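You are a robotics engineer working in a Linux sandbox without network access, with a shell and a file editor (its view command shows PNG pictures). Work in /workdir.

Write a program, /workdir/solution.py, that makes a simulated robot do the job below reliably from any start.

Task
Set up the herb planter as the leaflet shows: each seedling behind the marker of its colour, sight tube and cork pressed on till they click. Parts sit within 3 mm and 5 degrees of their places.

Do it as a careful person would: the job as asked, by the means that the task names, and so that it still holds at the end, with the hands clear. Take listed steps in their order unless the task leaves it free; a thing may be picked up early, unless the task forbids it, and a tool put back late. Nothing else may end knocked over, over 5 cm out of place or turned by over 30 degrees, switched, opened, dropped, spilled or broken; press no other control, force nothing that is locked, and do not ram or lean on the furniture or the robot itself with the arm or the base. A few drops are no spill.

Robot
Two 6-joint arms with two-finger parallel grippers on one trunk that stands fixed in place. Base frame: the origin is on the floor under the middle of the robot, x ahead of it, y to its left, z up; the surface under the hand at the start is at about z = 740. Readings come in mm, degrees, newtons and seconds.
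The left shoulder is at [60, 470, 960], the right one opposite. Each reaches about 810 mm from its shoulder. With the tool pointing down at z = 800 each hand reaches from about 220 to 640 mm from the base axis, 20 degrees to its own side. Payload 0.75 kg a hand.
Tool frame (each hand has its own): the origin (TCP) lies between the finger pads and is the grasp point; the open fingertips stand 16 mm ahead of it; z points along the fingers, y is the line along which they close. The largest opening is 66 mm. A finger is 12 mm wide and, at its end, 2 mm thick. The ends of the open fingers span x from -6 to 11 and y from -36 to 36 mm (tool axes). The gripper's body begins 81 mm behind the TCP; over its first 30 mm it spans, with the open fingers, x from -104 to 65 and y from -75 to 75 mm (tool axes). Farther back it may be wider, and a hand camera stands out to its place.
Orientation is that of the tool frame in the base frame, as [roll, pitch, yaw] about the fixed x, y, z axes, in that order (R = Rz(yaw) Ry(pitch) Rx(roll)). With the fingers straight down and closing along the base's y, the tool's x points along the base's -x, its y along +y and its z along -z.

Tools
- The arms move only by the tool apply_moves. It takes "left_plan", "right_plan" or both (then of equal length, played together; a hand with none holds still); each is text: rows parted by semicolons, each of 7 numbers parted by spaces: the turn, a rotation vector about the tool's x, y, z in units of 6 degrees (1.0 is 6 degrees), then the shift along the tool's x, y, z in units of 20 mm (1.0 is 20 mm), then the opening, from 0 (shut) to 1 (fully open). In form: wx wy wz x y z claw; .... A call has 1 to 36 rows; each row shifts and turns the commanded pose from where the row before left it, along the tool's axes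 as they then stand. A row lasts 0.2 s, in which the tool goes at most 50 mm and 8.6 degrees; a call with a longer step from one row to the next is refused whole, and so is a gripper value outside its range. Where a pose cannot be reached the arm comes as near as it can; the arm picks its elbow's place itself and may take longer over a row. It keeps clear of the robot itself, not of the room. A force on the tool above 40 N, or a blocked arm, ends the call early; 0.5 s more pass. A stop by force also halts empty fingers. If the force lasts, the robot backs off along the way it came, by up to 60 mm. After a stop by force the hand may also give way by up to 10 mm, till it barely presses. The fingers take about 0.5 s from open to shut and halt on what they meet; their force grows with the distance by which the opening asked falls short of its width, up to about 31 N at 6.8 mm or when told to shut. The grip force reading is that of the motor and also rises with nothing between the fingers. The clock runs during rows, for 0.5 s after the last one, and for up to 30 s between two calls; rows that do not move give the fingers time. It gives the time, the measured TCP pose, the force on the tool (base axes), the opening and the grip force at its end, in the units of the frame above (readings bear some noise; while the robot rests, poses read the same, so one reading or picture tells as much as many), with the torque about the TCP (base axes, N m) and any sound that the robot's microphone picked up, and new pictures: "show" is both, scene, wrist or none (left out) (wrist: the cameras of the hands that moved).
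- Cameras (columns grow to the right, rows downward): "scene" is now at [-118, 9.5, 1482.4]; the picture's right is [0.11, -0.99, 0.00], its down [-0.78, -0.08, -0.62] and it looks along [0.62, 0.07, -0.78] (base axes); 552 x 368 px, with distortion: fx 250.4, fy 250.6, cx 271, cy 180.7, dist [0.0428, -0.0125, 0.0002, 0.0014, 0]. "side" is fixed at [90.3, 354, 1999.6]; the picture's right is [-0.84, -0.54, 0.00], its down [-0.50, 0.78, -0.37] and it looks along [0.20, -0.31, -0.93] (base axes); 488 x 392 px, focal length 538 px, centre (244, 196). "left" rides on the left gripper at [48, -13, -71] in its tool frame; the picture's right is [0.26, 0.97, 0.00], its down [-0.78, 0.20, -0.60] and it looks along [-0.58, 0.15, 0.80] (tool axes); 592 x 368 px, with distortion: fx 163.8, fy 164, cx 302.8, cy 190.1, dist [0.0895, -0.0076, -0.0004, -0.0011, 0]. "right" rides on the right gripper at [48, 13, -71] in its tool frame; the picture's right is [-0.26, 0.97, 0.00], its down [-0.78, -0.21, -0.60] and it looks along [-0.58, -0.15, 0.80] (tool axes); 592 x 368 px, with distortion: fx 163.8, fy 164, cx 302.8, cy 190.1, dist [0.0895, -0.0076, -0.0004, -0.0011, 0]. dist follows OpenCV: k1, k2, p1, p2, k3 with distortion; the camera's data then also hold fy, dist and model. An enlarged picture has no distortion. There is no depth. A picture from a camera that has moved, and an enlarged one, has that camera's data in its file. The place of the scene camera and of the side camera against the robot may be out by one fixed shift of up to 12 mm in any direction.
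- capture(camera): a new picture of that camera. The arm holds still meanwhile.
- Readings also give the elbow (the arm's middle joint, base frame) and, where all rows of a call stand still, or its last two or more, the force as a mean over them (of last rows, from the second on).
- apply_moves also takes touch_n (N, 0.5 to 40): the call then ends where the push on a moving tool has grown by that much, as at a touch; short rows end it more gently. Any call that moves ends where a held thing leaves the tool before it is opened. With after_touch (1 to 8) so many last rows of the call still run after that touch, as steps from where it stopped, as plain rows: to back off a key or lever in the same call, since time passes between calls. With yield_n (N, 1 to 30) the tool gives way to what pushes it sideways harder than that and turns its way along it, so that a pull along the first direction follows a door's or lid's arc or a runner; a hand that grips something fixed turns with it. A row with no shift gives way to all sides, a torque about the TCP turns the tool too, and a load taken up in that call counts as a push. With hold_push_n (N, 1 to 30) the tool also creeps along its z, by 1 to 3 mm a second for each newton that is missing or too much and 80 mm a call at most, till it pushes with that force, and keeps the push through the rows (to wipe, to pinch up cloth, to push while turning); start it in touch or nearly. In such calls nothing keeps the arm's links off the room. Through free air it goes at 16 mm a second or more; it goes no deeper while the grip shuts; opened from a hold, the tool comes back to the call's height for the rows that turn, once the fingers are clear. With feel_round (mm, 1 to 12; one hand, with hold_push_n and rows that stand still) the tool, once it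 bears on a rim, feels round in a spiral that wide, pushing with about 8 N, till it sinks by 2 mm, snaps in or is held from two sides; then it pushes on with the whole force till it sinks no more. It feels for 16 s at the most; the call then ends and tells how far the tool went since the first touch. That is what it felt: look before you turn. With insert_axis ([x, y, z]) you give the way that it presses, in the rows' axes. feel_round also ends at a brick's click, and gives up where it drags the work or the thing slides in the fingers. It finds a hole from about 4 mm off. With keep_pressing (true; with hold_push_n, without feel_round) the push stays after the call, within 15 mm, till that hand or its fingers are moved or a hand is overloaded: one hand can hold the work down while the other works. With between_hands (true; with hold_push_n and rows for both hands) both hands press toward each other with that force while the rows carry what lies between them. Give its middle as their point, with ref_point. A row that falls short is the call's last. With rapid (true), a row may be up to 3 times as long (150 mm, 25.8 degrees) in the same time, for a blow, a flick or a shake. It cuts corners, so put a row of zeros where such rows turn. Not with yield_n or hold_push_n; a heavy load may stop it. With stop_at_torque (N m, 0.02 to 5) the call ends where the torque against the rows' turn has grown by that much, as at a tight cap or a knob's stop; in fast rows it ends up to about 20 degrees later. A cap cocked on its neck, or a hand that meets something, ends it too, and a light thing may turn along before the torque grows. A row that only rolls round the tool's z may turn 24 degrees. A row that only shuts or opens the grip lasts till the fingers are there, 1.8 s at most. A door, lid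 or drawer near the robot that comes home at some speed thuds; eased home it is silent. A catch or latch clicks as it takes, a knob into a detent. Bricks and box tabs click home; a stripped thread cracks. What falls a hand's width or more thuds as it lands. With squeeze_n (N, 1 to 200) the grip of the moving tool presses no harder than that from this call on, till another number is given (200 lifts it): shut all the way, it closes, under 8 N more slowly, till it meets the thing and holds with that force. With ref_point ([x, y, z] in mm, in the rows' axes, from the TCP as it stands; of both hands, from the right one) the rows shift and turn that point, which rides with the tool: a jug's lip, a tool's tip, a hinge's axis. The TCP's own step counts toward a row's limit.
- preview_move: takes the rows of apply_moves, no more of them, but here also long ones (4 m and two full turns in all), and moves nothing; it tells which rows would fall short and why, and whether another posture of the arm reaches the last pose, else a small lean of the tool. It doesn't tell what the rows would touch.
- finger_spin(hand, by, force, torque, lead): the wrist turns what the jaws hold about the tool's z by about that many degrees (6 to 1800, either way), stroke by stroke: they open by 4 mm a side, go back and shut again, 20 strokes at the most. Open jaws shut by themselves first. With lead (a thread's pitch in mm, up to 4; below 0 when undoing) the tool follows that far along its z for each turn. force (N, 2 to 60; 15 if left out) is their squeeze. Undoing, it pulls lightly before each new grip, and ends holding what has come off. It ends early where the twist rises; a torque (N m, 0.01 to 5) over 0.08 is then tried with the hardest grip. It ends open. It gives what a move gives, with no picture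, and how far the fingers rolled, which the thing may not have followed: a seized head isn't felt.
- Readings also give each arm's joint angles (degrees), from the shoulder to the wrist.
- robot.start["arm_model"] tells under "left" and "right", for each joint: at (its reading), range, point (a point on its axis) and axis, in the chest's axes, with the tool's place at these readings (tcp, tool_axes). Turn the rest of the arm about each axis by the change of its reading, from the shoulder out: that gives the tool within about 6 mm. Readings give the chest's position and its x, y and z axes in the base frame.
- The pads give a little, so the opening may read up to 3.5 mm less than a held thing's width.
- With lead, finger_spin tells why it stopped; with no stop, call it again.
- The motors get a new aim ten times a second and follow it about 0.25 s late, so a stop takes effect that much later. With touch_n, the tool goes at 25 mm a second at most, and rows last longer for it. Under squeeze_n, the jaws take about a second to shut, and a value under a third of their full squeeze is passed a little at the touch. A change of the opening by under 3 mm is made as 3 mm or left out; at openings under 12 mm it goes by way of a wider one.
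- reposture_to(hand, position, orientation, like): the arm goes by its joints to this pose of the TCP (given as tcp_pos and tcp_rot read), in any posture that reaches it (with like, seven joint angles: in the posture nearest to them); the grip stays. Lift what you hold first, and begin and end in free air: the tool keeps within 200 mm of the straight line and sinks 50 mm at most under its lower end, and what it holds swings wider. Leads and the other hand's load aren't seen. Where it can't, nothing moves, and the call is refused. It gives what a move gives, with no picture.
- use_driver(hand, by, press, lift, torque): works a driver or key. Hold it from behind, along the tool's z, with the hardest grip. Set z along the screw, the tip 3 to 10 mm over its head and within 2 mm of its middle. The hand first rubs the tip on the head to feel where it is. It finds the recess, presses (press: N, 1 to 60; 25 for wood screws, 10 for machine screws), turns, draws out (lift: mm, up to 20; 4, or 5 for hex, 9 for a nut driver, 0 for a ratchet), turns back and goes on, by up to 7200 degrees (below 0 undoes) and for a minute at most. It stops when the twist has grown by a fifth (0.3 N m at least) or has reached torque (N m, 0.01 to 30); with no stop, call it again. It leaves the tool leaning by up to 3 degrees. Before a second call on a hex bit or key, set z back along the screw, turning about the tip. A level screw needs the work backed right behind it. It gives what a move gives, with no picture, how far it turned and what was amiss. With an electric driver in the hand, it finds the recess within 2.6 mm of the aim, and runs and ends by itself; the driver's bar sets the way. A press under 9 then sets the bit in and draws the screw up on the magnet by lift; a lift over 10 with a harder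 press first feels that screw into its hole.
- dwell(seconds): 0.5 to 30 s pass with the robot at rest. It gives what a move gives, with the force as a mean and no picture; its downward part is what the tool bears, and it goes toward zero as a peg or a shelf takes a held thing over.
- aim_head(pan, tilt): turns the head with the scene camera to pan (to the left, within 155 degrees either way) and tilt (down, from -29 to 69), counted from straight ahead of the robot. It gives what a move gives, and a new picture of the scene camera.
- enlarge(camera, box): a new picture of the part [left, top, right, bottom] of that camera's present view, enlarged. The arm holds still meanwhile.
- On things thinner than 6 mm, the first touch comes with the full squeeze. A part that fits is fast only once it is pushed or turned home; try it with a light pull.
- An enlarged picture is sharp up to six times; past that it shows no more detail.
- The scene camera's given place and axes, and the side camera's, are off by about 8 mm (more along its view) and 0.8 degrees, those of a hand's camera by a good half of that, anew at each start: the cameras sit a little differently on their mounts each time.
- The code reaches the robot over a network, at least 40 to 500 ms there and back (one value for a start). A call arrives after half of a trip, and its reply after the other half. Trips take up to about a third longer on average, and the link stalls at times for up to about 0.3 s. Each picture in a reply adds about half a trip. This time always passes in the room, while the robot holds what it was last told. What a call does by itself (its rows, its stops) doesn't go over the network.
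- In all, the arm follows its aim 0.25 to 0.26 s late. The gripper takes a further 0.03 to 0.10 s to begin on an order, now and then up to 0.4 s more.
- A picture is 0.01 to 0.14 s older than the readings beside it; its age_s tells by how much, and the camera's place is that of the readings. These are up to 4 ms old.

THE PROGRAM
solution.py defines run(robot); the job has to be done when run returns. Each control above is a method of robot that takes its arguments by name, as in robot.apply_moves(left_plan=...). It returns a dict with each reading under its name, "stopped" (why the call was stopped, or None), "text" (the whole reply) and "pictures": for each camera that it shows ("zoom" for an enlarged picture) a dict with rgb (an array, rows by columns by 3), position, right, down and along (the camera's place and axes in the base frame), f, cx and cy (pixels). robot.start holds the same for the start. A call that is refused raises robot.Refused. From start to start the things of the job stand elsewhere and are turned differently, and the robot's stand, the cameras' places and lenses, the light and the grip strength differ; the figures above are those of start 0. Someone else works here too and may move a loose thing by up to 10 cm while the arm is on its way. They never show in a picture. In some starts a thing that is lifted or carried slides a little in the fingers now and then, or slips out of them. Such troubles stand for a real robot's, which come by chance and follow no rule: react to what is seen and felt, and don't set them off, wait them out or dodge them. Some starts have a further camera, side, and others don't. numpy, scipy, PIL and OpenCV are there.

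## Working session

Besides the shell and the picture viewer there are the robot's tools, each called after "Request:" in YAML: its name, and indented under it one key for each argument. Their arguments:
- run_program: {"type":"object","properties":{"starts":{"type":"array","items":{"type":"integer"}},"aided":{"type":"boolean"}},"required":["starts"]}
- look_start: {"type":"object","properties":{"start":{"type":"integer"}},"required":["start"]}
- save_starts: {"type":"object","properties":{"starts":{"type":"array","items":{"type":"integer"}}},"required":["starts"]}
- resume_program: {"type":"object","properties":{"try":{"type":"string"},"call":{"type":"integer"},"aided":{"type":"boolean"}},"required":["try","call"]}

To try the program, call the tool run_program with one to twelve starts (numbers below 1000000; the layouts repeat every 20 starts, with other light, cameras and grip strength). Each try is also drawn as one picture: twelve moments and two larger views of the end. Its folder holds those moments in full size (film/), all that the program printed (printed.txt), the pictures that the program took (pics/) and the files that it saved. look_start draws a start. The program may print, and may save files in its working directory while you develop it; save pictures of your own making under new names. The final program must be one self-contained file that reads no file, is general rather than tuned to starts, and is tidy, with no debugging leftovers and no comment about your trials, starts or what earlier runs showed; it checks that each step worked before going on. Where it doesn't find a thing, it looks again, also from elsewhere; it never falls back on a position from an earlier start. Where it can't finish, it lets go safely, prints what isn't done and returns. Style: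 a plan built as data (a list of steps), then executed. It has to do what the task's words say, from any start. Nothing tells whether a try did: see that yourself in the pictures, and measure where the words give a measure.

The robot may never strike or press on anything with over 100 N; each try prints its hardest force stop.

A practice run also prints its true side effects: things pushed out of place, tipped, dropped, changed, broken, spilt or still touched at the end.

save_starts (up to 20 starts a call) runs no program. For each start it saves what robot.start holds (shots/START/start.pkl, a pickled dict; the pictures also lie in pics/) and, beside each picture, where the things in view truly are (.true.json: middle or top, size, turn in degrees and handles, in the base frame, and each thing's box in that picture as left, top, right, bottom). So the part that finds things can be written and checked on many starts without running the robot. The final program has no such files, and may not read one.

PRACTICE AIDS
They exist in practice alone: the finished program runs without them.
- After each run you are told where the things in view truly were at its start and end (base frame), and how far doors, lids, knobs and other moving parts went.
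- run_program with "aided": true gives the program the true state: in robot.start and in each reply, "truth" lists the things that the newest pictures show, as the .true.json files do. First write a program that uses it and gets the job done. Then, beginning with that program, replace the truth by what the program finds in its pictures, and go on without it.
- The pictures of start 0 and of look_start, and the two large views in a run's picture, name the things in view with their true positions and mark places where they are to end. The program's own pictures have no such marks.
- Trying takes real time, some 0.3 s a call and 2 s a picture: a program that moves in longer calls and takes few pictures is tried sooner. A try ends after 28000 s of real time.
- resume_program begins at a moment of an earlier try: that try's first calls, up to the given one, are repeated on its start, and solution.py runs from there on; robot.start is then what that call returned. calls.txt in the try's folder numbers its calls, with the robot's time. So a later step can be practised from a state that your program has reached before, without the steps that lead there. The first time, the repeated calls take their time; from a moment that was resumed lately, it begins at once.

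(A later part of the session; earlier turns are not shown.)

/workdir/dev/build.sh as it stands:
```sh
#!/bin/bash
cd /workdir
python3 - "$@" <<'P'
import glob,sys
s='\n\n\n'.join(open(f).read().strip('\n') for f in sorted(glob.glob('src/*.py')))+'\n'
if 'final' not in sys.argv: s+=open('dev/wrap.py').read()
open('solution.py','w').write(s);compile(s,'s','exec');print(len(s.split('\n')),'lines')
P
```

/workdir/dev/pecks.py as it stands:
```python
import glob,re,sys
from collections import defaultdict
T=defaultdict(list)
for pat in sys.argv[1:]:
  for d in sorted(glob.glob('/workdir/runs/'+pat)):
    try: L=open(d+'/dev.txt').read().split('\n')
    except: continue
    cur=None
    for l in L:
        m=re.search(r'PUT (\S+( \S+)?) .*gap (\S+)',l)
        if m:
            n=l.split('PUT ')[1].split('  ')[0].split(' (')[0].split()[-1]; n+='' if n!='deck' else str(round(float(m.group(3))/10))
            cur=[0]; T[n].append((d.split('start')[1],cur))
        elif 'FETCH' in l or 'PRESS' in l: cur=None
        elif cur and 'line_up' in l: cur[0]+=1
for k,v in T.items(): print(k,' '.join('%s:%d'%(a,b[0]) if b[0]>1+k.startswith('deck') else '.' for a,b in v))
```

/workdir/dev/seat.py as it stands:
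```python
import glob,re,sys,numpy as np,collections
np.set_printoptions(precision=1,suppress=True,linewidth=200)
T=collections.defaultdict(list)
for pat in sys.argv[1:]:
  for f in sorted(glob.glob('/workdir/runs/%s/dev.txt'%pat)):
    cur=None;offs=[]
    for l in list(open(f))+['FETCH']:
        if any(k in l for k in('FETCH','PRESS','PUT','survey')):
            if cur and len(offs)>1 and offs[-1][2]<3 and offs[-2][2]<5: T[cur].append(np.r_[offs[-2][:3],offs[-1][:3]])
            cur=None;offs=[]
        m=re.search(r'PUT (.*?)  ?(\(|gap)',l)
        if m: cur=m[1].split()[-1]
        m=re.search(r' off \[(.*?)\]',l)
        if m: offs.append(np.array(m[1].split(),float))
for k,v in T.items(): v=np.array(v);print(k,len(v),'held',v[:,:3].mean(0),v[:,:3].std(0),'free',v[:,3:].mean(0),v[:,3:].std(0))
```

```bash
cd /workdir && cat src/55_reach.py; cat dev/wrap.py
```

```text
# ---------------------------------------------------------------------------------- reach

PAD = np.array([2.0, 0.0, 12.0])
TIP = np.array([5.0, 0.0, 16.0])
LIFT = 28.0
HOVER = 10.0
SPARE = 13.0


def tool_axes(heading, tilt):
    """The tool's axes when its fingers point down, tilted out toward heading."""
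    return turn([0, 0, heading]) @ turn([0, -tilt, 0]) @ np.diag([-1.0, 1, -1])


def wires(pairs, spacing):
    return np.vstack([np.linspace(a, b, int(norm(np.subtract(b, a)) / spacing) + 2)
                      for a, b in pairs])


def cage(low, high):
    corners = box_corners(low, high)
    return [(a, b) for a in corners for b in corners if (a < b).sum() == 1 and (a > b).sum() == 0]


FINGER = wires([((-2.8, 0, 16), (-26, 6.6, -50)), ((6.9, 0, 16), (12, 6.6, -50)),
                ((-2.8, 2.9, 16), (-26, 24, -50)), ((6.9, 2.9, 16), (21, 30, -50)),
                ((2, 2.9, 16), (0, 28, -50)), ((33, 6, -48), (33, 31, -48)),
                ((33, 6, -60), (33, 31, -60))], 3)
HOUSING = wires(cage((-30, -75, -111), (30, 75, -81)) + cage((-104, -35, -140), (-30, 35, -81))
                + cage((42, -25, -95), (65, 25, -65)) + cage((-35, -35, -200), (35, 35, -111)), 9)


def clearances(bench, points, others):
    """The least distance of the points from each of the other parts."""
    gaps = []
    for other in others:
        shape, local = other.kind.shape, carry(inverse(other.pose), points)
        near = ((local > shape.low - 30) & (local < shape.high + 30)).all(axis=1)
        gaps.append(shape.clearance(local[near]).min() if near.any() else 30.0)
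    return np.array(gaps + [(points[:, 2] - bench.board.pose[2, 3] + BOARD[2]).min()])


def housing_clearances(bench, tool, others):
    """As clearances, for the gripper's body, which also keeps off the leaflet and other kits."""
    points = carry(tool, HOUSING)
    local = carry(inverse(bench.board.pose), points)
    beside = np.maximum(local[:, 2] - 35, BOARD[1] + 20 - np.abs(local[:, 1]))
    behind = BOARD[0] + 35 + 0.15 * local[:, 2] - local[:, 0]
    return np.r_[clearances(bench, points, others), beside.min(), behind.min()]


def fingers_at(tool, gap):
    return carry(tool, np.vstack(finger_points(FINGER, gap)))


@dataclass(eq=False)
class Grip:
    """One hand on a part: the tool's pose in the part's frame, the fingers' opening and a cost."""
    hand: Hand
    tool: np.ndarray
    opening: float
    cost: float = 0.0


def rise_over(kind):
    """How far the hand rises from its grip till its fingertips are over the part."""
    return kind.shape.high[2] - kind.low + 8


def grips_on(kind, hands):
    """Each way to hold a kind of part."""
    for hand, (y, width), heading, tilt in product(hands, kind.holds, kind.headings,
                                                   range(10, kind.tilt + 1, 5)):
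        axes = tool_axes(heading, tilt)
        place = (0, y, kind.low - (FINGER @ axes[2]).min()) - axes @ PAD * (1, 1, 0)
        yield Grip(hand, pose(place, axes), width + SPARE,
                   ((tilt - 20) / 45) ** 2 + abs(heading) / 12 + abs(y) / 200)


def touches_on(kind, hands):
    """Each way to set the shut fingertips on the top of a kind of part."""
    for hand, tilt in product(hands, range(5, 46, 5)):
        axes = tool_axes(0, tilt)
        yield Grip(hand, pose(kind.shape.high[2] * UP - axes @ TIP, axes), 0, (tilt / 30) ** 2)


def posture_cost(hand, tool, rise):
    """Grows as the arm nears its full length, and as the wrist gets straight or twisted."""
    stretch = max(norm(hand.gauge.arm(raised(tool, height))) for height in (0, rise))
    if stretch > hand.LONGEST:
        return np.inf
    angles, limits = hand.gauge.posture(tool), hand.chain.limits
    spare = np.minimum(angles - limits[:, 0], limits[:, 1] - angles) / (5, 1, 1, 8, 8, 8)
    return np.exp((stretch - hand.LONGEST) / 10) + np.exp((18 - angles[4]) / 6) \
        + (angles[3] / 100) ** 2 + (angles[5] / 150) ** 2 + np.exp(4 - 2 * spare.min())


def crowding_cost(bench, part, tool, gap):
    """Grows as the fingers, open by gap, or the gripper's body come near other things."""
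    others = bench.known(part)
    fingers = clearances(bench, fingers_at(tool, min(gap, Hand.WIDEST)), others)
    housing = housing_clearances(bench, tool, others)
    if fingers.min() < 0.8 or housing.min() < 5:
        return np.inf
    return np.exp(-fingers / 2.5).sum() + 2 * np.exp(-housing / 6).sum()


def stances(bench, part, frame, grips, rise):
    """For each grip on the part at frame: its least cost, and the part's spin that gives that."""
    spins, table = yaws(0, 175, 10) if part.kind.round else [np.eye(4)], {}
    for grip in grips:
        table[grip] = (np.inf, None)
        for cost, spin in sorted(((posture_cost(grip.hand, frame @ spin @ grip.tool, rise), spin)
                                  for spin in spins), key=FIRST):
            if cost >= min(table[grip][0], 30):
                break
            cost += crowding_cost(bench, part, frame @ spin @ grip.tool, grip.opening)
            table[grip] = min(table[grip], (cost, spin), key=FIRST)
    return table


def stops(bench, part):
    """Steps to places where the part could wait: free sockets, or free spots on the board."""
    shape = part.kind.shape
    if part.kind.sockets:
        places = [replace(step, name='stop') for step in bench.berths(part)]
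    else:
        spots = sorted(lattice(np.eye(4), BOARD[:2] - 35, 45), key=norm)
        places = [Step('stop', part.name, 'board', tuple(spot), 5) for spot in spots]
    others = bench.known(part, *[bench.trough] * bool(part.kind.sockets))
    edges = np.vstack([carry(other.pose, other.kind.shape.cloud()) for other in others])

    def room(frame):
        gaps = clearances(bench, carry(frame, shape.cloud()), set(others) - {bench.board})[:-1]
        return min([*gaps, shape.clearance(carry(inverse(frame), edges)).min()])

    return [step for step in places if room(bench.seat(step)) > 12]


def next_carry(bench, hands, part, step):
    """The best carry toward the step's place: straight there, or to a stop for a new grip.

    Returns the grip, the part's spin in it, the step that it ends with and the spin there.
    """
    grips, rise = list(grips_on(part.kind, hands)), max(rise_over(part.kind), LIFT)
    starts = {Grip(hand, inverse(hand.hold), hand.held_gap + SPARE): (0, np.eye(4))
              for hand in hands if hand.part is part} \
        or stances(bench, part, part.pose, grips, rise)
    starts = {grip: start for grip, start in starts.items() if start[0] < np.inf}

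    def ends(place):
        return stances(bench, part, bench.seat(place), dict.fromkeys([*grips, *starts]),
                       max(rise, place.clear + HOVER))

    def cheapest(place, table, onward=0.0):
        return min(((onward + grip.cost + cost + table[grip][0], grip, spin, place, table[grip][1])
                    for grip, (cost, spin) in starts.items()), key=FIRST, default=(np.inf,))

    last = ends(step)
    best = cheapest(step, last)
    for tried, stop in enumerate(stops(bench, part)):
        if best[0] < 3.3 + 0.15 * tried or not starts:
            break
        table = ends(stop)
        onward = 2 + min(grip.cost + table[grip][0] + last[grip][0] for grip in grips)
        best = min(best, cheapest(stop, table, onward), key=FIRST)
    if best[0] == np.inf:
        raise Trouble(f'no hand can bring the {part.name} to its place')
    return best[1:]


def lift_for(bench, hand):
    """How far the hand has to rise for the part in it to come free."""
    points = carry(hand.pose @ hand.hold, hand.part.kind.shape.cloud())
    return next((height for height in np.arange(LIFT, 90, 8)
                 if clearances(bench, points + height * UP, bench.known()).min() > 3), LIFT)


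def within_reach(hand, frame):
    """The frame, drawn toward the shoulder till the arm reaches it."""
    while norm(hand.gauge.arm(frame)) > hand.LONGEST:
        frame = pose(frame[:3, 3] - 3 * unit(hand.gauge.arm(frame) * (1, 1, 0)), frame[:3, :3])
    return frame


def way_to(bench, hand, goal):
    """Three stretches of joint angles (up, across, down) that keep clear of all that is mapped."""
    others, ways = bench.known(), []

    def over(frame, height):
        return within_reach(hand, raised(frame, max(height - frame[2, 3], 0)))

    def gap(angles):
        tool = hand.gauge.pose(angles)
        points = fingers_at(tool, hand.gap if hand.part else max(hand.gap, hand.opening))
        if hand.part:
            points = np.vstack([points, carry(tool @ hand.hold, hand.part.kind.shape.cloud())])
        return min(clearances(bench, points, others).min(),
                   housing_clearances(bench, tool, others).min())

    lowest = min(hand.pose[2, 3], goal[2, 3])
    ends = max(6 - gap(hand.angles), 0)
    for height in np.arange(lowest + 10, lowest + 200, 20):
        up = hand.line(hand.angles, over(hand.pose, height), 20)
        across = hand.swing(up[-1], over(goal, height), 30 if hand.part else 40)
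        down = hand.line(across[-1], goal, 15)
        between = [(a + b) / 2 for a, b in zip([up[-1], *across], across)]
        least = min(min(map(gap, across + between)) - 8, min(map(gap, up + down)) + ends)
        ways.append((least, [up, across, down]))
        if least > 5:
            break
    return max(ways, key=FIRST)[1]


# ======================= development only =======================
import pickle, time, traceback, os, glob, json
np.set_printoptions(precision=1, suppress=True, linewidth=220)
LOG, TRUTH, CALLS = [], {}, [0]
_DEV = open('dev.txt', 'w'); _print = print
def print(*a, **k):
    k.pop('flush', None); _print(*a, file=_DEV, flush=True, **k)
OPT = json.load(open('/workdir/dev/opt.json')) if os.path.exists('/workdir/dev/opt.json') else {}
_rd = Hand.read
def _r2(s, reply): _rd(s, reply); s.force = np.array(reply[s.side + '_contact_force'])
Hand.read = _r2
class Spy:
    def __init__(s, robot): s._r = robot; s.start = robot.start; s.Refused = robot.Refused; s.t = 0
    def __getattr__(s, name):
        def call(**k):
            CALLS[0] += 1
            r = getattr(s._r, name)(**k); s.t = r.get('t', s.t)
            for p in (r.get('pictures') or {}).values(): p['call'] = CALLS[0]
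            if r.get('truth'): TRUTH['now'] = r['truth']
            extra = [l for l in r['text'].split('\n') if not l.startswith(('left', 'right', 'chest', 't:', 'head')) and name == 'apply_moves']
            if extra: print('      #%d' % CALLS[0], extra)
            return r
        return call
def say(*a): print('#%d' % CALLS[0], *a, flush=True)
_vinit = View.__init__
def _vi(s, picture, mount=None): _vinit(s, picture, mount); s.call = picture.get('call')
View.__init__ = _vi
NAMES = {id(k.shape): n for n, k in KINDS.items()}
LAST = {}
_frun = Fit.run
def _fr(s, views, reaches):
    before, b0 = [b.pose for b in s.bodies], s.bearer
    _frun(s, views, reaches)
    e = dict(calls=[v.call for v in views], mount=views[0].mount, bearer=b0, start=s.start, slack=s.slacks[0], reaches=reaches, out=(s.bearer, s.doubt), truth=TRUTH.get('now'), tag=LAST.get('tag'), gap=LAST.get('gap'),
             bodies=[dict(name=NAMES.get(id(b.shape)), before=p, start=b.start, pose=b.pose, slack=b.slack, rides=b.rides, used=b.used, pivot=b.pivot[:3, 3], seen=b.seen, support=b.support) for b, p in zip(s.bodies, before)])
    if reaches in ((2, 2), (30, 10, 5, 3)) or len(views) > 1: LOG.append(e)
    if LAST.get('tag'):
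        if reaches not in ((2, 2), (30, 10, 5, 3)):
            LAST['n'] = LAST.get('n', 0) + 1
            return s
        t = 'fit%d %s d=%s %.2f' % (LAST.pop('n', 0), LAST['tag'], step_between(s.start, s.bearer), s.support)
        for b, q in zip(s.bodies, e['bodies']):
            if b.rides and b.used or q['name'] and q['name'] == LAST.get('focus') and np.allclose(b.start, LAST.get('fpose')):
                t += ' | %s %s %d/%.2f' % (q['name'], -b.way_back(), b.seen, b.support)
            elif q['name'] and b.seen > 20 and b.support < 0.35: t += ' | ?%s %d/%.2f' % (q['name'], b.seen, b.support)
        say('   ', t)
    return s
Fit.run = _fr
def wrap(cls, name, before=None, after=None):
    f = getattr(cls, name)
    def g(s, *a, **k):
        if before: before(s, *a, **k)
        try: return f(s, *a, **k)
        finally:
            if after: after(s, *a, **k)
    setattr(cls, name, g)
def _lb(s, hand, focus=None, *a, **k): LAST.update(tag=hand.side, gap=hand.gap, focus=focus and focus.name, fpose=focus.pose if focus else np.eye(4))
def _la(s, hand, *a, **k):
    LAST['tag'] = None
    if LAST.get('put') and s.bench.placed(LAST['put'][1].base):
        part, step, spin = LAST['put']
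        P = hand.pose @ hand.hold if hand.part else part.pose
        if P is not None: say('      off', step_between(spin, inverse(s.bench.seat(step)) @ P), 'gap', hand.gap, 'F', hand.force)
wrap(Job, 'look', _lb, _la)
wrap(Job, 'calibrate', lambda s, h: LAST.update(tag='cal ' + h.side, gap=60, focus=None, fpose=np.eye(4)), lambda s, h: (LAST.update(tag=None), say('calibrated', h.side, h.mount[:3, 3], LAST.get('sharp'), 'true-read', step_between(h.read_pose, h.pose))))
_fm = find_mount
def find_mount(*a):
    r = _fm(*a); LAST['sharp'] = '%.2f' % r[1]; return r
def _desc(T): return 'h%.0f t%.0f' % (np.degrees(np.arctan2(-T[0, 1], T[1, 1])), np.degrees(np.arccos(-T[2, 2])))
wrap(Job, 'fetch', lambda s, part, grip: say('FETCH', part.name, part.pose[:3, 3], 'lean %.0f' % lean_of(part.pose), grip.hand.side, _desc(part.pose @ grip.tool), 't', s.robot.t))
wrap(Job, 'put', lambda s, h, step, spin: (LAST.update(put=(h.part, step, spin)), say('PUT', step.name, step.at if step.name == 'stop' else '', 'gap', h.gap, _desc(s.bench.seat(step) @ spin @ inverse(h.hold)))), lambda s, *a: LAST.update(put=None))
wrap(Job, 'press', lambda s, part: say('PRESS', part.name))
def _lu(s, goal, point):
    lv = carry(goal, point)[2]
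    say('      line_up %d' % (CALLS[0] - LAST['c']), step_between(goal @ pose(point), s.gauge.pose(s.dipped(s.mean_angles, point, lv)) @ pose(point)), 'up %.1f' % (carry(s.pose, point)[2] - lv)); LAST['goal'] = goal
wrap(Hand, 'line_up', lambda s, *a: LAST.update(c=CALLS[0]), _lu)
wrap(Hand, 'sink', lambda s, *a: LAST.update(c=CALLS[0]), lambda s, point, h, d=0: say('      sink %d' % (CALLS[0] - LAST['c']), step_between(LAST['goal'] @ pose(point), s.pose @ pose(point)), 'F', s.force))
wrap(Hand, 'set_fingers', None, lambda s, o, **k: o == 0 and say('      shut', s.gap))
wrap(Hand, 'push', None, lambda s, goal, point, force: say('      push', force, step_between(goal @ pose(point), s.pose @ pose(point)), 'F', s.force))
def _sv(s, *a):
    e = LOG[-1] if LOG else {}
    say('survey missing', [p.name for p in s.parts if p.pose is None], ' '.join('%s %.2f' % (b['name'].replace('seedling', 's').replace('marker', 'm'), b['support']) for b in e.get('bodies', ()) if b['name'] and b['support'] < 0.65))
    for q in TRUTH.get('now') or ():
        if q['tilt'] > 5: print('   TILTED', q['name'], q['centre'], q['yaw'], q['tilt'])
wrap(Bench, 'survey', None, _sv)
import io, sys
JOINT = []
_cmd = Hand.command
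def _c(s, aims, rest=1, **k):
    f, names = sys._getframe(1), []
    while f and len(names) < 5:
        if f.f_code.co_name not in ('g', '<lambda>'): names.append(f.f_code.co_name)
        f = f.f_back
    e = dict(call=CALLS[0] + 1, side=s.side, by=names, part=s.part and s.part.name, aim0=s.aim, q0=s.angles, aims=list(aims), strain=s.strain, sag=s.sag, friction=s.friction, hold=s.hold, F0=s.force)
    try: _cmd(s, aims, rest, **k)
    finally:
        e.update(aim=s.aim, q=s.angles, F=s.force, pose=s.pose, J=s.slopes(s.angles, s.hold[:3, 3] if s.part else PAD)); JOINT.append(e)
Hand.command = _c
class _P(pickle.Pickler):
    def persistent_id(s, o):
        if isinstance(o, Spy): return ('robot', 0)
        if isinstance(o, Kind): return ('kind', [n for n, k in KINDS.items() if k is o][0])
        if isinstance(o, Step) and o in PLAN: return ('step', PLAN.index(o))
        if isinstance(o, type) and globals().get(o.__name__) is o and o.__module__ == Job.__module__: return ('cls', o.__name__)
class _U(pickle.Unpickler):
    def persistent_load(s, p): return {'robot': lambda: LAST['robot'], 'kind': lambda: KINDS[p[1]], 'step': lambda: PLAN[p[1]], 'cls': lambda: globals()[p[1]]}[p[0]]()
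STATES = {}
def _dump(s, *a):
    f = io.BytesIO(); _P(f).dump(s.__dict__); STATES[CALLS[0]] = f.getvalue()
    pickle.dump(STATES, open('states.pkl', 'wb'))
wrap(Job, 'advance', _dump)
_jinit = Job.__init__
def _ji(s, robot):
    LAST['robot'] = robot
    if OPT.get('resume'):
        r, c = OPT['resume']; CALLS[0] = c
        s.__dict__.update(_U(io.BytesIO(pickle.load(open('/workdir/runs/%s/states.pkl' % r, 'rb'))[c])).load())
    else: _jinit(s, robot)
Job.__init__ = _ji
_run = run
def run(robot):
    t = time.time()
    if OPT.get('steps'):
        _co = Job.carry_out
        Job.carry_out = lambda s, step: _co(s, step) if PLAN.index(step) in OPT['steps'] else True
    try: _run(Spy(robot))
    except Exception: print(traceback.format_exc())
    for q in TRUTH.get('now') or (): print(q['name'], q['centre'], q['yaw'], q['tilt'], q['foot_top_z'])
    pickle.dump(LOG, open('log.pkl', 'wb')); pickle.dump(JOINT, open('joint.pkl', 'wb'))
    say('END real %.0fs cpu %.0fs' % (time.time() - t, time.process_time()))
```

```bash
cd /workdir && dev/build.sh && cat dev/tr && cat dev/lg
```

```text
2008 lines
#!/bin/bash
# troubles of runs
for d in /workdir/runs/$1; do echo "== $(basename $d)"; grep -v "^#[0-9]* \+\(fit\|off\|line_up\|sink\|push\|shut\|FETCH\|PUT\|PRESS\|calib\)" $d/dev.txt | grep -v "\] -\?[0-9.]* [0-9]* \[\|heard: snap" | sed -E 's/ +/ /g' | cut -c1-${W:-170} | awk '{k=$0; sub(/#[0-9]+/,"",k); if (c[k]++<1) print}' | head -${N:-14}; done
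#!/bin/bash
# lg RUN FROM TO : compact log
f=$(ls /workdir/runs/$1/dev.txt 2>/dev/null || echo /workdir/runs/$1/printed.txt)
awk -v a=${2:-0} -v b=${3:-99999} '{ if (match($0,/#[0-9]+/)) n=substr($0,RSTART+1,RLENGTH-1)+0; if (n>=a && n<=b) print }' $f | sed -E 's/ +/ /g; s/\[ /[/g; s/-0\. /0 /g; s/-0\.\]/0]/g; s/([0-9])\. /\1 /g; s/([0-9])\. ?\]/\1]/g; s/ \]/]/g' | cut -c1-${W:-190}
```

Request:
run_program:
  starts: [126,128,131,134,130,123]
  aided: true

```text
start 126: the program ran to its end; ended at 1352 s after 745 calls; force stops 0; side effects: none; picture: runs/028_start126/film.png
truly, at the start (base frame, mm): level float middle [490.0, 245.0, 785.0], turned -90.0 degrees; bamboo deck middle [494.0, 45.0, 763.0], turned -90.0 degrees; slotted plant pot middle [405.0, 240.0, 771.0], turned -90.0 degrees; basil seedling middle [405.0, -73.0, 790.0], turned -90.0 degrees; basil marker middle [630.0, -160.0, 779.0], turned -90.0 degrees; slotted plant pot middle [405.0, 157.0, 771.0], turned -90.0 degrees; chives seedling middle [405.0, -143.0, 797.0], turned -90.0 degrees; chives marker middle [490.0, -160.0, 779.0], turned -90.0 degrees; slotted plant pot middle [405.0, 74.0, 771.0], turned -90.0 degrees; parsley seedling middle [405.0, -3.0, 787.0], turned -90.0 degrees; parsley marker middle [560.0, -160.0, 779.0], turned -90.0 degrees; clear sight tube middle [635.0, 245.0, 774.0], turned -90.0 degrees; cork stopper middle [565.0, 247.0, 765.0], turned -90.0 degrees; potting board middle [530.0, 45.0, 754.0], turned -90.0 degrees; knurled gland nut middle [433.0, -275.0, 747.0], turned -90.0 degrees; blue planter trough middle [603.0, 45.0, 777.0], turned -90.0 degrees
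truly, at the end (base frame, mm): level float middle [610.0, 168.0, 792.0], turned -87.0 degrees; bamboo deck middle [611.0, 45.0, 807.0], turned -90.0 degrees; slotted plant pot middle [612.0, 114.0, 805.0], turned 147.0 degrees; basil seedling middle [612.0, 114.0, 828.0], turned -87.0 degrees; basil marker middle [567.0, 114.0, 807.0], turned -89.0 degrees; slotted plant pot middle [612.0, 44.0, 805.0], turned -22.0 degrees; chives seedling middle [612.0, 44.0, 835.0], turned -45.0 degrees; chives marker middle [512.0, -91.0, 754.0], turned 24.0 degrees; slotted plant pot middle [611.0, -25.0, 805.0], turned -51.0 degrees; parsley seedling middle [611.0, -24.0, 825.0], turned -45.0 degrees; parsley marker middle [560.0, -160.0, 779.0], turned -90.0 degrees; clear sight tube middle [611.0, 168.0, 835.0], turned -92.0 degrees; cork stopper middle [611.0, -78.0, 813.0], turned -165.0 degrees; green index cap middle [412.0, -452.0, 747.0], turned -90.0 degrees; red index cap middle [412.0, -512.0, 747.0], turned -90.0 degrees; knurled gland nut middle [433.0, -275.0, 747.0], turned -90.0 degrees

start 128: the program ran to its end; ended at 1319 s after 837 calls; force stops 0; side effects: none; picture: runs/028_start128/film.png
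truly, at the start (base frame, mm): level float middle [440.0, 145.0, 785.0], turned -90.0 degrees; bamboo deck middle [444.0, -55.0, 763.0], turned -90.0 degrees; slotted plant pot middle [355.0, 140.0, 771.0], turned -90.0 degrees; basil seedling middle [355.0, -173.0, 790.0], turned -90.0 degrees; basil marker middle [580.0, -260.0, 779.0], turned -90.0 degrees; slotted plant pot middle [355.0, 57.0, 771.0], turned -90.0 degrees; chives seedling middle [355.0, -243.0, 797.0], turned -90.0 degrees; chives marker middle [440.0, -260.0, 779.0], turned -90.0 degrees; slotted plant pot middle [355.0, -26.0, 771.0], turned -90.0 degrees; parsley seedling middle [355.0, -103.0, 787.0], turned -90.0 degrees; parsley marker middle [510.0, -260.0, 779.0], turned -90.0 degrees; clear sight tube middle [585.0, 145.0, 774.0], turned -90.0 degrees; cork stopper middle [515.0, 147.0, 765.0], turned -90.0 degrees; potting board middle [480.0, -55.0, 754.0], turned -90.0 degrees; blue planter trough middle [553.0, -55.0, 777.0], turned -90.0 degrees; knurled gland nut middle [383.0, -375.0, 747.0], turned -90.0 degrees
truly, at the end (base frame, mm): level float middle [563.0, 67.0, 792.0], turned -115.0 degrees; bamboo deck middle [562.0, -57.0, 807.0], turned -90.0 degrees; slotted plant pot middle [563.0, 13.0, 805.0], turned -110.0 degrees; basil seedling middle [564.0, 12.0, 828.0], turned -110.0 degrees; basil marker middle [518.0, 14.0, 807.0], turned -90.0 degrees; slotted plant pot middle [563.0, -56.0, 805.0], turned -120.0 degrees; chives seedling middle [563.0, -57.0, 835.0], turned -136.0 degrees; chives marker middle [518.0, -56.0, 807.0], turned -89.0 degrees; slotted plant pot middle [562.0, -126.0, 805.0], turned -102.0 degrees; parsley seedling middle [562.0, -126.0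, 825.0], turned -105.0 degrees; parsley marker middle [517.0, -126.0, 807.0], turned -90.0 degrees; clear sight tube middle [563.0, 66.0, 835.0], turned -92.0 degrees; cork stopper middle [562.0, -180.0, 813.0], turned -158.0 degrees; knurled gland nut middle [383.0, -375.0, 747.0], turned -90.0 degrees; green index cap middle [362.0, -552.0, 747.0], turned -90.0 degrees; knurled gland nut middle [452.0, -375.0, 747.0], turned -90.0 degrees

start 131: the program ran to its end; ended at 1275 s after 832 calls; force stops 0; side effects: none; picture: runs/028_start131/film.png
truly, at the start (base frame, mm): level float middle [440.0, 195.0, 785.0], turned -90.0 degrees; bamboo deck middle [444.0, -5.0, 763.0], turned -90.0 degrees; slotted plant pot middle [355.0, 190.0, 771.0], turned -90.0 degrees; basil seedling middle [355.0, -123.0, 790.0], turned -90.0 degrees; basil marker middle [580.0, -210.0, 779.0], turned -90.0 degrees; slotted plant pot middle [355.0, 107.0, 771.0], turned -90.0 degrees; chives seedling middle [355.0, -193.0, 797.0], turned -90.0 degrees; chives marker middle [440.0, -210.0, 779.0], turned -90.0 degrees; slotted plant pot middle [355.0, 24.0, 771.0], turned -90.0 degrees; parsley seedling middle [355.0, -53.0, 787.0], turned -90.0 degrees; parsley marker middle [510.0, -210.0, 779.0], turned -90.0 degrees; clear sight tube middle [585.0, 195.0, 774.0], turned -90.0 degrees; cork stopper middle [515.0, 197.0, 765.0], turned -90.0 degrees; potting board middle [480.0, -5.0, 754.0], turned -90.0 degrees; knurled gland nut middle [383.0, -325.0, 747.0], turned -90.0 degrees; blue planter trough middle [553.0, -5.0, 777.0], turned -90.0 degrees
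truly, at the end (base frame, mm): level float middle [560.0, 117.0, 792.0], turned -91.0 degrees; bamboo deck middle [560.0, -5.0, 807.0], turned -90.0 degrees; slotted plant pot middle [560.0, 65.0, 805.0], turned -52.0 degrees; basil seedling middle [560.0, 65.0, 828.0], turned -87.0 degrees; basil marker middle [516.0, 64.0, 807.0], turned -92.0 degrees; slotted plant pot middle [559.0, -5.0, 805.0], turned -129.0 degrees; chives seedling middle [560.0, -5.0, 835.0], turned -45.0 degrees; chives marker middle [516.0, -6.0, 807.0], turned -90.0 degrees; slotted plant pot middle [560.0, -74.0, 805.0], turned -88.0 degrees; parsley seedling middle [561.0, -73.0, 825.0], turned -63.0 degrees; parsley marker middle [516.0, -75.0, 807.0], turned -90.0 degrees; clear sight tube middle [559.0, 118.0, 835.0], turned -102.0 degrees; cork stopper middle [560.0, -128.0, 813.0], turned -177.0 degrees; knurled gland nut middle [383.0, -325.0, 747.0], turned -90.0 degrees; green index cap middle [362.0, -502.0, 747.0], turned -90.0 degrees; red index cap middle [362.0, -562.0, 747.0], turned -90.0 degrees

start 134: the program ran to its end; ended at 871 s after 591 calls; force stops 0; side effects: none; picture: runs/028_start134/film.png
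truly, at the start (base frame, mm): level float middle [390.0, 95.0, 785.0], turned -90.0 degrees; bamboo deck middle [394.0, -105.0, 763.0], turned -90.0 degrees; slotted plant pot middle [305.0, 90.0, 771.0], turned -90.0 degrees; basil seedling middle [305.0, -223.0, 790.0], turned -90.0 degrees; basil marker middle [530.0, -310.0, 779.0], turned -90.0 degrees; slotted plant pot middle [305.0, 7.0, 771.0], turned -90.0 degrees; chives seedling middle [305.0, -293.0, 797.0], turned -90.0 degrees; chives marker middle [390.0, -310.0, 779.0], turned -90.0 degrees; slotted plant pot middle [305.0, -76.0, 771.0], turned -90.0 degrees; parsley seedling middle [305.0, -153.0, 787.0], turned -90.0 degrees; parsley marker middle [460.0, -310.0, 779.0], turned -90.0 degrees; clear sight tube middle [535.0, 95.0, 774.0], turned -90.0 degrees; cork stopper middle [465.0, 97.0, 765.0], turned -90.0 degrees; gauze strainer middle [534.0, -422.0, 768.0], turned -90.0 degrees; knurled gland nut middle [402.0, -425.0, 747.0], turned -90.0 degrees; knurled gland nut middle [471.0, -425.0, 747.0], turned -90.0 degrees
truly, at the end (base frame, mm): level float middle [510.0, 18.0, 792.0], turned -103.0 degrees; bamboo deck middle [510.0, -105.0, 807.0], turned -90.0 degrees; slotted plant pot middle [510.0, -34.0, 805.0], turned -111.0 degrees; basil seedling middle [511.0, -34.0, 828.0], turned -25.0 degrees; basil marker middle [466.0, -35.0, 807.0], turned -89.0 degrees; slotted plant pot middle [510.0, -104.0, 805.0], turned -110.0 degrees; chives seedling middle [511.0, -104.0, 835.0], turned -105.0 degrees; chives marker middle [466.0, -105.0, 807.0], turned -90.0 degrees; slotted plant pot middle [509.0, -175.0, 805.0], turned -100.0 degrees; parsley seedling middle [509.0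, -175.0, 825.0], turned -106.0 degrees; parsley marker middle [466.0, -175.0, 807.0], turned -90.0 degrees; clear sight tube middle [510.0, 18.0, 835.0], turned -100.0 degrees; cork stopper middle [509.0, -228.0, 813.0], turned -40.0 degrees; knurled gland nut middle [333.0, -425.0, 747.0], turned -90.0 degrees; knurled gland nut middle [402.0, -425.0, 747.0], turned -90.0 degrees; knurled gland nut middle [471.0, -425.0, 747.0], turned -90.0 degrees

start 130: the program ran to its end; ended at 1257 s after 639 calls; force stops 0; side effects: none; picture: runs/028_start130/film.png
truly, at the start (base frame, mm): level float middle [440.0, 245.0, 785.0], turned -90.0 degrees; bamboo deck middle [444.0, 45.0, 763.0], turned -90.0 degrees; slotted plant pot middle [355.0, 240.0, 771.0], turned -90.0 degrees; basil seedling middle [355.0, -73.0, 790.0], turned -90.0 degrees; basil marker middle [580.0, -160.0, 779.0], turned -90.0 degrees; slotted plant pot middle [355.0, 157.0, 771.0], turned -90.0 degrees; chives seedling middle [355.0, -143.0, 797.0], turned -90.0 degrees; chives marker middle [440.0, -160.0, 779.0], turned -90.0 degrees; slotted plant pot middle [355.0, 74.0, 771.0], turned -90.0 degrees; parsley seedling middle [355.0, -3.0, 787.0], turned -90.0 degrees; parsley marker middle [510.0, -160.0, 779.0], turned -90.0 degrees; clear sight tube middle [585.0, 245.0, 774.0], turned -90.0 degrees; cork stopper middle [515.0, 247.0, 765.0], turned -90.0 degrees; potting board middle [480.0, 45.0, 754.0], turned -90.0 degrees; blue planter trough middle [553.0, 45.0, 777.0], turned -90.0 degrees; knurled gland nut middle [383.0, -275.0, 747.0], turned -90.0 degrees
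truly, at the end (base frame, mm): level float middle [559.0, 169.0, 792.0], turned -90.0 degrees; bamboo deck middle [559.0, 46.0, 807.0], turned -90.0 degrees; slotted plant pot middle [559.0, 116.0, 805.0], turned -60.0 degrees; basil seedling middle [560.0, 115.0, 828.0], turned -84.0 degrees; basil marker middle [515.0, 116.0, 807.0], turned -90.0 degrees; slotted plant pot middle [558.0, 46.0, 805.0], turned -42.0 degrees; chives seedling middle [559.0, 46.0, 835.0], turned -44.0 degrees; chives marker middle [515.0, 45.0, 807.0], turned -90.0 degrees; slotted plant pot middle [560.0, -23.0, 805.0], turned -46.0 degrees; parsley seedling middle [560.0, -23.0, 825.0], turned -64.0 degrees; parsley marker middle [515.0, -25.0, 807.0], turned -89.0 degrees; clear sight tube middle [558.0, 169.0, 835.0], turned -97.0 degrees; cork stopper middle [560.0, -77.0, 813.0], turned -172.0 degrees; green index cap middle [362.0, -452.0, 747.0], turned -90.0 degrees; red index cap middle [362.0, -512.0, 747.0], turned -90.0 degrees; knurled gland nut middle [383.0, -275.0, 747.0], turned -90.0 degrees

start 123: the program ran to its end; ended at 877 s after 593 calls; force stops 0; side effects: none; picture: runs/028_start123/film.png
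truly, at the start (base frame, mm): level float middle [390.0, 145.0, 785.0], turned -90.0 degrees; bamboo deck middle [394.0, -55.0, 763.0], turned -90.0 degrees; slotted plant pot middle [305.0, 140.0, 771.0], turned -90.0 degrees; basil seedling middle [305.0, -173.0, 790.0], turned -90.0 degrees; basil marker middle [530.0, -260.0, 779.0], turned -90.0 degrees; slotted plant pot middle [305.0, 57.0, 771.0], turned -90.0 degrees; chives seedling middle [305.0, -243.0, 797.0], turned -90.0 degrees; chives marker middle [390.0, -260.0, 779.0], turned -90.0 degrees; slotted plant pot middle [305.0, -26.0, 771.0], turned -90.0 degrees; parsley seedling middle [305.0, -103.0, 787.0], turned -90.0 degrees; parsley marker middle [460.0, -260.0, 779.0], turned -90.0 degrees; clear sight tube middle [535.0, 145.0, 774.0], turned -90.0 degrees; cork stopper middle [465.0, 147.0, 765.0], turned -90.0 degrees; potting board middle [430.0, -55.0, 754.0], turned -90.0 degrees; blue planter trough middle [503.0, -55.0, 777.0], turned -90.0 degrees; knurled gland nut middle [333.0, -375.0, 747.0], turned -90.0 degrees
truly, at the end (base frame, mm): level float middle [510.0, 68.0, 792.0], turned -90.0 degrees; bamboo deck middle [510.0, -55.0, 807.0], turned -90.0 degrees; slotted plant pot middle [510.0, 15.0, 805.0], turned -113.0 degrees; basil seedling middle [510.0, 15.0, 828.0], turned -90.0 degrees; basil marker middle [466.0, 15.0, 807.0], turned -89.0 degrees; slotted plant pot middle [511.0, -55.0, 805.0], turned -61.0 degrees; chives seedling middle [511.0, -55.0, 835.0], turned -46.0 degrees; chives marker middle [466.0, -55.0, 807.0], turned -90.0 degrees; slotted plant pot middle [511.0, -125.0, 805.0], turned -100.0 degrees; parsley seedling middle [511.0, -125.0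, 825.0], turned -106.0 degrees; parsley marker middle [466.0, -125.0, 807.0], turned -90.0 degrees; clear sight tube middle [511.0, 68.0, 835.0], turned -93.0 degrees; cork stopper middle [510.0, -178.0, 813.0], turned -144.0 degrees; knurled gland nut middle [333.0, -375.0, 747.0], turned -90.0 degrees; knurled gland nut middle [402.0, -375.0, 747.0], turned -90.0 degrees; green index cap middle [312.0, -552.0, 747.0], turned -90.0 degrees
```

```bash
cd /workdir && N=24 dev/tr '028*'; cd dev; python3 pecks.py '028*'; python3 seat.py '028*'
```

```text
== 028_start123
#7 survey missing [] 
Trouble: the right camera does not show the pot where it was
#296 survey missing [] float 0.00
The planter is set up.
#593 END real 1150s cpu 259s
== 028_start126
#7 survey missing [] 
 #97 ['stopped in row 8 (left hand): the held thing left the tool; the commanded pose is now the measured one']
Trouble: the deck has slipped out of the left hand
 #121 ['stopped in row 6 (left hand): the held thing left the tool; the commanded pose is now the measured one']
Trouble: the left camera does not show the deck where it was
Trouble: the parsley marker seems to have been moved
#614 survey missing [] float 0.00
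 #706 ['stopped in row 10 (right hand): the held thing left the tool; the commanded pose is now the measured one']
Trouble: the chives marker has slipped out of the right hand
#712 survey missing ['chives marker'] float 0.00
 TILTED chives marker [512.0, -91.0, 754.0] 24.0 90
Trouble: no chives marker is in sight
Not done: chives marker, parsley marker
#745 END real 1595s cpu 366s
== 028_start128
#7 survey missing [] 
Trouble: the tube does not go into its place
#275 survey missing ['tube'] 
 TILTED clear sight tube [306.0, 387.0, 1006.0] -58.0 25
#837 survey missing [] float 0.00
The planter is set up.
#837 END real 1658s cpu 314s
== 028_start130
#7 survey missing [] 
#639 survey missing [] float 0.00
The planter is set up.
#639 END real 1535s cpu 281s
== 028_start131
#7 survey missing [] 
Trouble: the pot seems to have been moved
#81 survey missing ['deck'] 
 TILTED bamboo deck [298.0, 281.0, 1008.0] -89.0 19
#832 survey missing [] float 0.00
The planter is set up.
#832 END real 1603s cpu 336s
== 028_start134
#7 survey missing [] 
#591 survey missing [] float 0.00
The planter is set up.
#591 END real 1169s cpu 245s
float . . 128:2 . . 134:3
deck3 . . .
tube . . 128:12 128:12 130:2 131:2 134:2
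stop . . . . . . . . . . . . . . . . . . . .
cork . . . . . .
pot . . . . . . . . . . . . . . . . . .
seedling . . . . . . . . . . . . . . 131:2 . . .
marker . . . . . . . . 130:2 130:2 130:2 . . . . . .
deck5 . . 128:3 .
float 6 held [ 0.1 -0.1  0.1] [0.8 0.5 0.9] free [-0.7  0.   0.1] [0.3 0.3 0.3]
deck 6 held [-0.6  0.8  1.1] [0.6 0.6 0.3] free [-0.5  0.8  0.7] [0.5 0.7 0.2]
tube 6 held [-0.2  0.4  2. ] [0.2 0.6 0.3] free [-0.4  0.5  1.3] [0.4 0.6 0.3]
stop 19 held [ 0.1 -0.1  0.5] [1.3 0.7 0.6] free [ 0.7 -0.6  0.5] [1.8 0.9 0.6]
cork 6 held [ 0.5 -0.3  1.5] [1.1 0.9 0.6] free [0.8 0.5 0.8] [0.6 0.9 0.6]
pot 18 held [0.4 0.5 0.1] [0.7 0.7 0.7] free [ 0.3  0.6 -0.3] [0.7 0.9 0.2]
seedling 18 held [-0.8  0.1  1. ] [0.9 0.6 0.5] free [-0.4  0.3  0.8] [0.6 0.4 0.3]
marker 16 held [ 0.7 -0.4 -0.2] [0.6 0.8 0.6] free [ 0.8 -0.3  0.2] [0.5 0.6 0.2]
```

```bash
cd /workdir && dev/lg 028_start126 60 150; echo ......; dev/lg 028_start126 660 750
```

```text
#62 fit1 left d=[0.1 0.1 0.1 -0.1 -0.1 0] 0.95 | deck [0 -0.1 0 0 0 0] 965/0.94
#65 line_up 3 [-0.1 -0.2 0 -0.3 0 -0.1] up 7.0
#66 sink 1 [0.1 -0.6 0.3 -0.3 -0.1 -0.3] F [-2.7 1.3 0.4]
#67 shut 53.8
#69 fit1 left d=[-0.6 -0.3 0.2 -0.1 0 -0.1] 0.97 | deck [-0.4 -0.4 -0.9 -0.1 -0.4 0.4] 810/0.93
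#71 PUT stop (np.float64(-45.0), np.float64(-20.0), np.float64(0.0)) gap 53.8 h-0 t20
#74 fit1 left d=[-0.2 0.5 -0.2 -0.2 0.1 -0.1] 0.93 | board [0 0 0 0 0 0] 156/0.98 | deck [0.1 0 -0.2 0.1 0.2 0] 1079/0.91
#74 off [-3.5 -0.7 13.9 0.1 0.2 -0.6] gap 53.8 F [0.8 0.4 0]
#77 fit1 left d=[-0.2 0.3 0 0.1 -0.2 -0.2] 0.97 | board [0 0 0 0 0 0] 147/0.99 | deck [0.1 -0.2 -0.1 -0.3 0 -0.1] 1106/0.93
#77 off [1.6 -0.4 0.6 0.2 -0.1 0.2] gap 53.8 F [-4.6 3.7 4.2]
#82 fit1 left d=[0.2 -0.4 0.6 -0.1 0.2 0] 0.96 | deck [-0.2 -0.4 0.9 0.2 0 -0.1] 1412/0.95
#82 off [2.4 -0.5 0.9 0.2 0 0.2] gap 65.8 F [0.6 -0.2 -1.7]
#82 FETCH deck [467 20.1 752] lean 0 left h-0 t20 t 148.1
#84 fit1 left d=[0.4 0.2 -0.6 0.2 -0.1 0.1] 0.98 | deck [0.4 0.6 0 0 0 -0.2] 567/0.96
#88 fit1 left d=[0.1 0.1 -0.5 -0.1 -0.1 -0.1] 0.96 | deck [0.1 0.1 0 0 0 -0.1] 975/0.94
#90 line_up 2 [0 -0.1 0 0.1 0 0] up 5.4
#92 sink 2 [-0.6 -0.9 -1.1 0 0.1 -0.4] F [-2 1.4 1.3]
#93 shut 53.8
#95 fit1 left d=[-0.6 0.2 0.2 0 -0.1 0] 0.95 | deck [0.4 -0.2 -0.6 0.1 -0.2 0.7] 801/0.96
 #97 ['stopped in row 8 (left hand): the held thing left the tool; the commanded pose is now the measured one']
Trouble: the deck has slipped out of the left hand
#103 survey missing [] 
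#103 FETCH deck [467 21.9 752] lean 0 left h-1 t20 t 180.7
#105 fit1 left d=[0.2 -0.1 -0.1 0 0.2 0] 0.95 | deck [-0.6 -0.6 0 0 0 0] 576/0.94
#109 fit1 left d=[0 0 0.2 0 -0.2 -0.2] 0.95 | deck [-0.4 0.1 0 0 0 -0.2] 977/0.93
#114 line_up 5 [0 -0.1 0 0.3 0.4 -0.1] up 7.0
#115 sink 1 [0.5 -0.6 0.6 0.2 0.2 -0.4] F [-0.6 -0.3 1.1]
#116 shut 54.0
#118 fit1 left d=[-0.6 0.2 0.1 -0.1 0 -0.1] 0.93 | deck [-0.4 -0.4 -0.5 -0.3 -0.3 -0.1] 809/0.95
#120 PUT deck gap 53.8 h-1 t19
 #121 ['stopped in row 6 (left hand): the held thing left the tool; the commanded pose is now the measured one']
Trouble: the deck has slipped out of the left hand
#127 survey missing [] 
#127 FETCH deck [466.1 27.7 752] lean 0 left h-2 t20 t 223.4
#129 fit3 left d=[0.5 0 1.3 -0.2 0.4 0] 0.72 | deck [9.2 -18.2 0 0 0 -3.4] 484/0.25
Trouble: the left camera does not show the deck where it was
#134 survey missing [] 
#134 FETCH deck [481.5 1.5 752] lean 0 left h-2 t20 t 243.2
#136 fit1 left d=[0.4 -0.3 -0.1 0.1 0.2 0.2] 0.98 | deck [-0.1 -0.7 0 0 0 0.1] 574/0.95
#140 fit1 left d=[0.1 0.2 -0.5 0.1 -0.2 0] 0.94 | deck [-0.1 0.4 0 0 0 -0.2] 950/0.93
#141 line_up 1 [0.2 0.1 0 0 -0.2 0] up 4.6
#143 sink 2 [0.8 0.4 -0.5 0 -0.2 0] F [-1.5 1.3 1]
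#144 shut 53.8
#146 fit1 left d=[-0.4 -0.5 0.6 -0.1 0 0] 0.96 | deck [-0.1 0.5 -0.3 -0.4 -0.4 -0.2] 793/0.94
#148 PUT stop (np.float64(-45.0), np.float64(-20.0), np.float64(0.0)) gap 53.8 h-0 t20
......
#661 line_up 3 [-0.1 -0.2 0 -0.1 -0.7 -0.1] up 6.7
#662 sink 1 [1.3 -0.3 -0.3 -0.3 -1 0.3] F [-2.8 3.2 2.2]
#663 shut 34.7
#665 fit1 left d=[-0.1 -0.1 0 0 -0.1 0] 0.94 | basil marker [-0.7 -0.6 0.6 0.5 2.2 -0.2] 259/0.96
#667 PUT basil marker gap 34.7 h-10 t48
#670 fit1 left d=[1.7 0.1 0.1 0.1 -0.1 0.4] 0.96 | trough [1 0.6 0 0 0 0.1] 1258/0.98 | basil marker [0.3 -0.1 -0.8 -0.2 -1.6 0.1] 236/0.99
#670 off [2.9 -1.4 31.5 -0.4 -1.9 0.5] gap 34.7 F [0.2 0.1 1.6]
#673 fit1 left d=[0.4 -0.9 0.1 0.1 0.1 0.2] 0.96 | trough [0.7 -0.6 0 0 0 0] 1323/0.98 | basil marker [0.1 -0.1 -0.2 0 0.4 0] 243/0.98
#673 off [2.7 -3.9 27.5 -0.4 -0.6 -0.4] gap 34.7 F [-2.3 1.3 0.5]
#675 line_up 2 [-0.2 0 0 0.6 0.5 0] up 6.2
#680 sink 5 [-1.4 0.8 -7.4 1 1 0] F [0.3 -0.6 2.6]
#682 fit1 left d=[0 -0.6 -0.1 0 0.1 0.2] 0.97 | trough [0.1 -0.3 0 0 0 0.1] 1305/0.98 | basil marker [-0.1 0.1 0.1 0.6 0.9 -0.2] 221/0.98
#682 off [-2 0.5 10.2 0.6 2.1 -0.3] gap 34.7 F [0.3 -0.6 2.6]
#685 fit1 left d=[-0.2 0 0.1 -0.1 0.1 0.2] 0.95 | trough [0.1 0.2 0 0 0 0.1] 1305/0.97 | basil marker [0 0 0 0.2 -2.2 0.8] 180/0.96
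#685 off [1.5 -0.1 0.3 0.3 -2.3 -0.9] gap 34.7 F [-2.2 0.5 8.5]
#690 fit1 left d=[0.7 0 0.3 0.1 0 0] 0.96 | basil marker [0 0 0.4 -0.1 -0.8 1] 340/0.98
#690 off [1.4 -0.7 0.4 -0.1 -0.8 0.2] gap 47.6 F [0.5 -0.1 -2.3]
#690 FETCH chives marker [469.4 -164.7 752] lean 0 right h9 t55 t 1229.6
#693 fit1 right d=[0.5 -1.6 -0.7 0.1 0.2 0.4] 0.92 | chives marker [3.9 0 0 0 0 0.2] 126/0.98
#697 fit1 right d=[0 0.3 0 -0.1 -0.2 -0.2] 0.93 | chives marker [-0.2 -0.1 0 0 0 -0.2] 331/0.99
#699 line_up 2 [-0.1 0 0 -0.2 0.6 0] up 4.0
#700 sink 1 [0.3 0.4 0 -0.1 0.5 0.1] F [-0.6 -0.3 1.7]
#701 shut 34.7
#703 fit1 right d=[0 0.2 0 -0.1 0.2 -0.1] 0.89 | chives marker [-1.4 -0.2 0 -0.2 2.1 -0.3] 274/1.00
#705 PUT chives marker gap 34.7 h10 t56
 #706 ['stopped in row 10 (right hand): the held thing left the tool; the commanded pose is now the measured one']
Trouble: the chives marker has slipped out of the right hand
#712 survey missing ['chives marker'] float 0.00
 TILTED chives marker [512.0, -91.0, 754.0] 24.0 90
Trouble: no chives marker is in sight
#715 survey missing ['chives marker'] float 0.00
 TILTED chives marker [512.0, -91.0, 754.0] 24.0 90
Trouble: no chives marker is in sight
#718 survey missing ['chives marker'] float 0.00
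 TILTED chives marker [512.0, -91.0, 754.0] 24.0 90
Trouble: no chives marker is in sight
#721 survey missing ['chives marker'] float 0.00
 TILTED chives marker [512.0, -91.0, 754.0] 24.0 90
Trouble: no chives marker is in sight
#724 survey missing ['chives marker'] float 0.00
 TILTED chives marker [512.0, -91.0, 754.0] 24.0 90
Trouble: no chives marker is in sight
#727 survey missing ['chives marker'] float 0.00
 TILTED chives marker [512.0, -91.0, 754.0] 24.0 90
Trouble: no chives marker is in sight
#730 survey missing ['chives marker'] float 0.00
 TILTED chives marker [512.0, -91.0, 754.0] 24.0 90
Trouble: no chives marker is in sight
#733 survey missing ['chives marker'] float 0.00
 TILTED chives marker [512.0, -91.0, 754.0] 24.0 90
Trouble: no chives marker is in sight
#736 survey missing ['chives marker'] float 0.00
 TILTED chives marker [512.0, -91.0, 754.0] 24.0 90
Trouble: no chives marker is in sight
#739 survey missing ['chives marker'] float 0.00
 TILTED chives marker [512.0, -91.0, 754.0] 24.0 90
Trouble: no chives marker is in sight
#742 survey missing ['chives marker'] float 0.00
 TILTED chives marker [512.0, -91.0, 754.0] 24.0 90
Trouble: no chives marker is in sight
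#745 survey missing ['chives marker'] float 0.00
 TILTED chives marker [512.0, -91.0, 754.0] 24.0 90
Not done: chives marker, parsley marker
level float [610.0, 168.0, 792.0] -87.0 0 [759.0, 825.0]
bamboo deck [611.0, 45.0, 807.0] -90.0 0 [796.0, 819.0]
slotted plant pot [612.0, 114.0, 805.0] 147.0 0 [786.0, 824.0]
basil seedling [612.0, 114.0, 828.0] -87.0 0 [790.0, 867.0]
basil marker [567.0, 114.0, 807.0] -89.0 0 [780.0, 834.0]
slotted plant pot [612.0, 44.0, 805.0] -22.0 0 [786.0, 824.0]
chives seedling [612.0, 44.0, 835.0] -45.0 0 [790.0, 880.0]
chives marker [512.0, -91.0, 754.0] 24.0 90 [752.0, 756.0]
slotted plant pot [611.0, -25.0, 805.0] -51.0 0 [786.0, 824.0]
parsley seedling [611.0, -24.0, 825.0] -45.0 0 [790.0, 860.0]
parsley marker [560.0, -160.0, 779.0] -90.0 0 [752.0, 806.0]
clear sight tube [611.0, 168.0, 835.0] -92.0 0 [812.0, 857.0]
cork stopper [611.0, -78.0, 813.0] -165.0 0 [800.0, 826.0]
green index cap [412.0, -452.0, 747.0] -90.0 0 [740.0, 754.0]
red index cap [412.0, -512.0, 747.0] -90.0 0 [740.0, 754.0]
knurled gland nut [433.0, -275.0, 747.0] -90.0 0 [740.0, 755.0]
#745 END real 1595s cpu 366s
```

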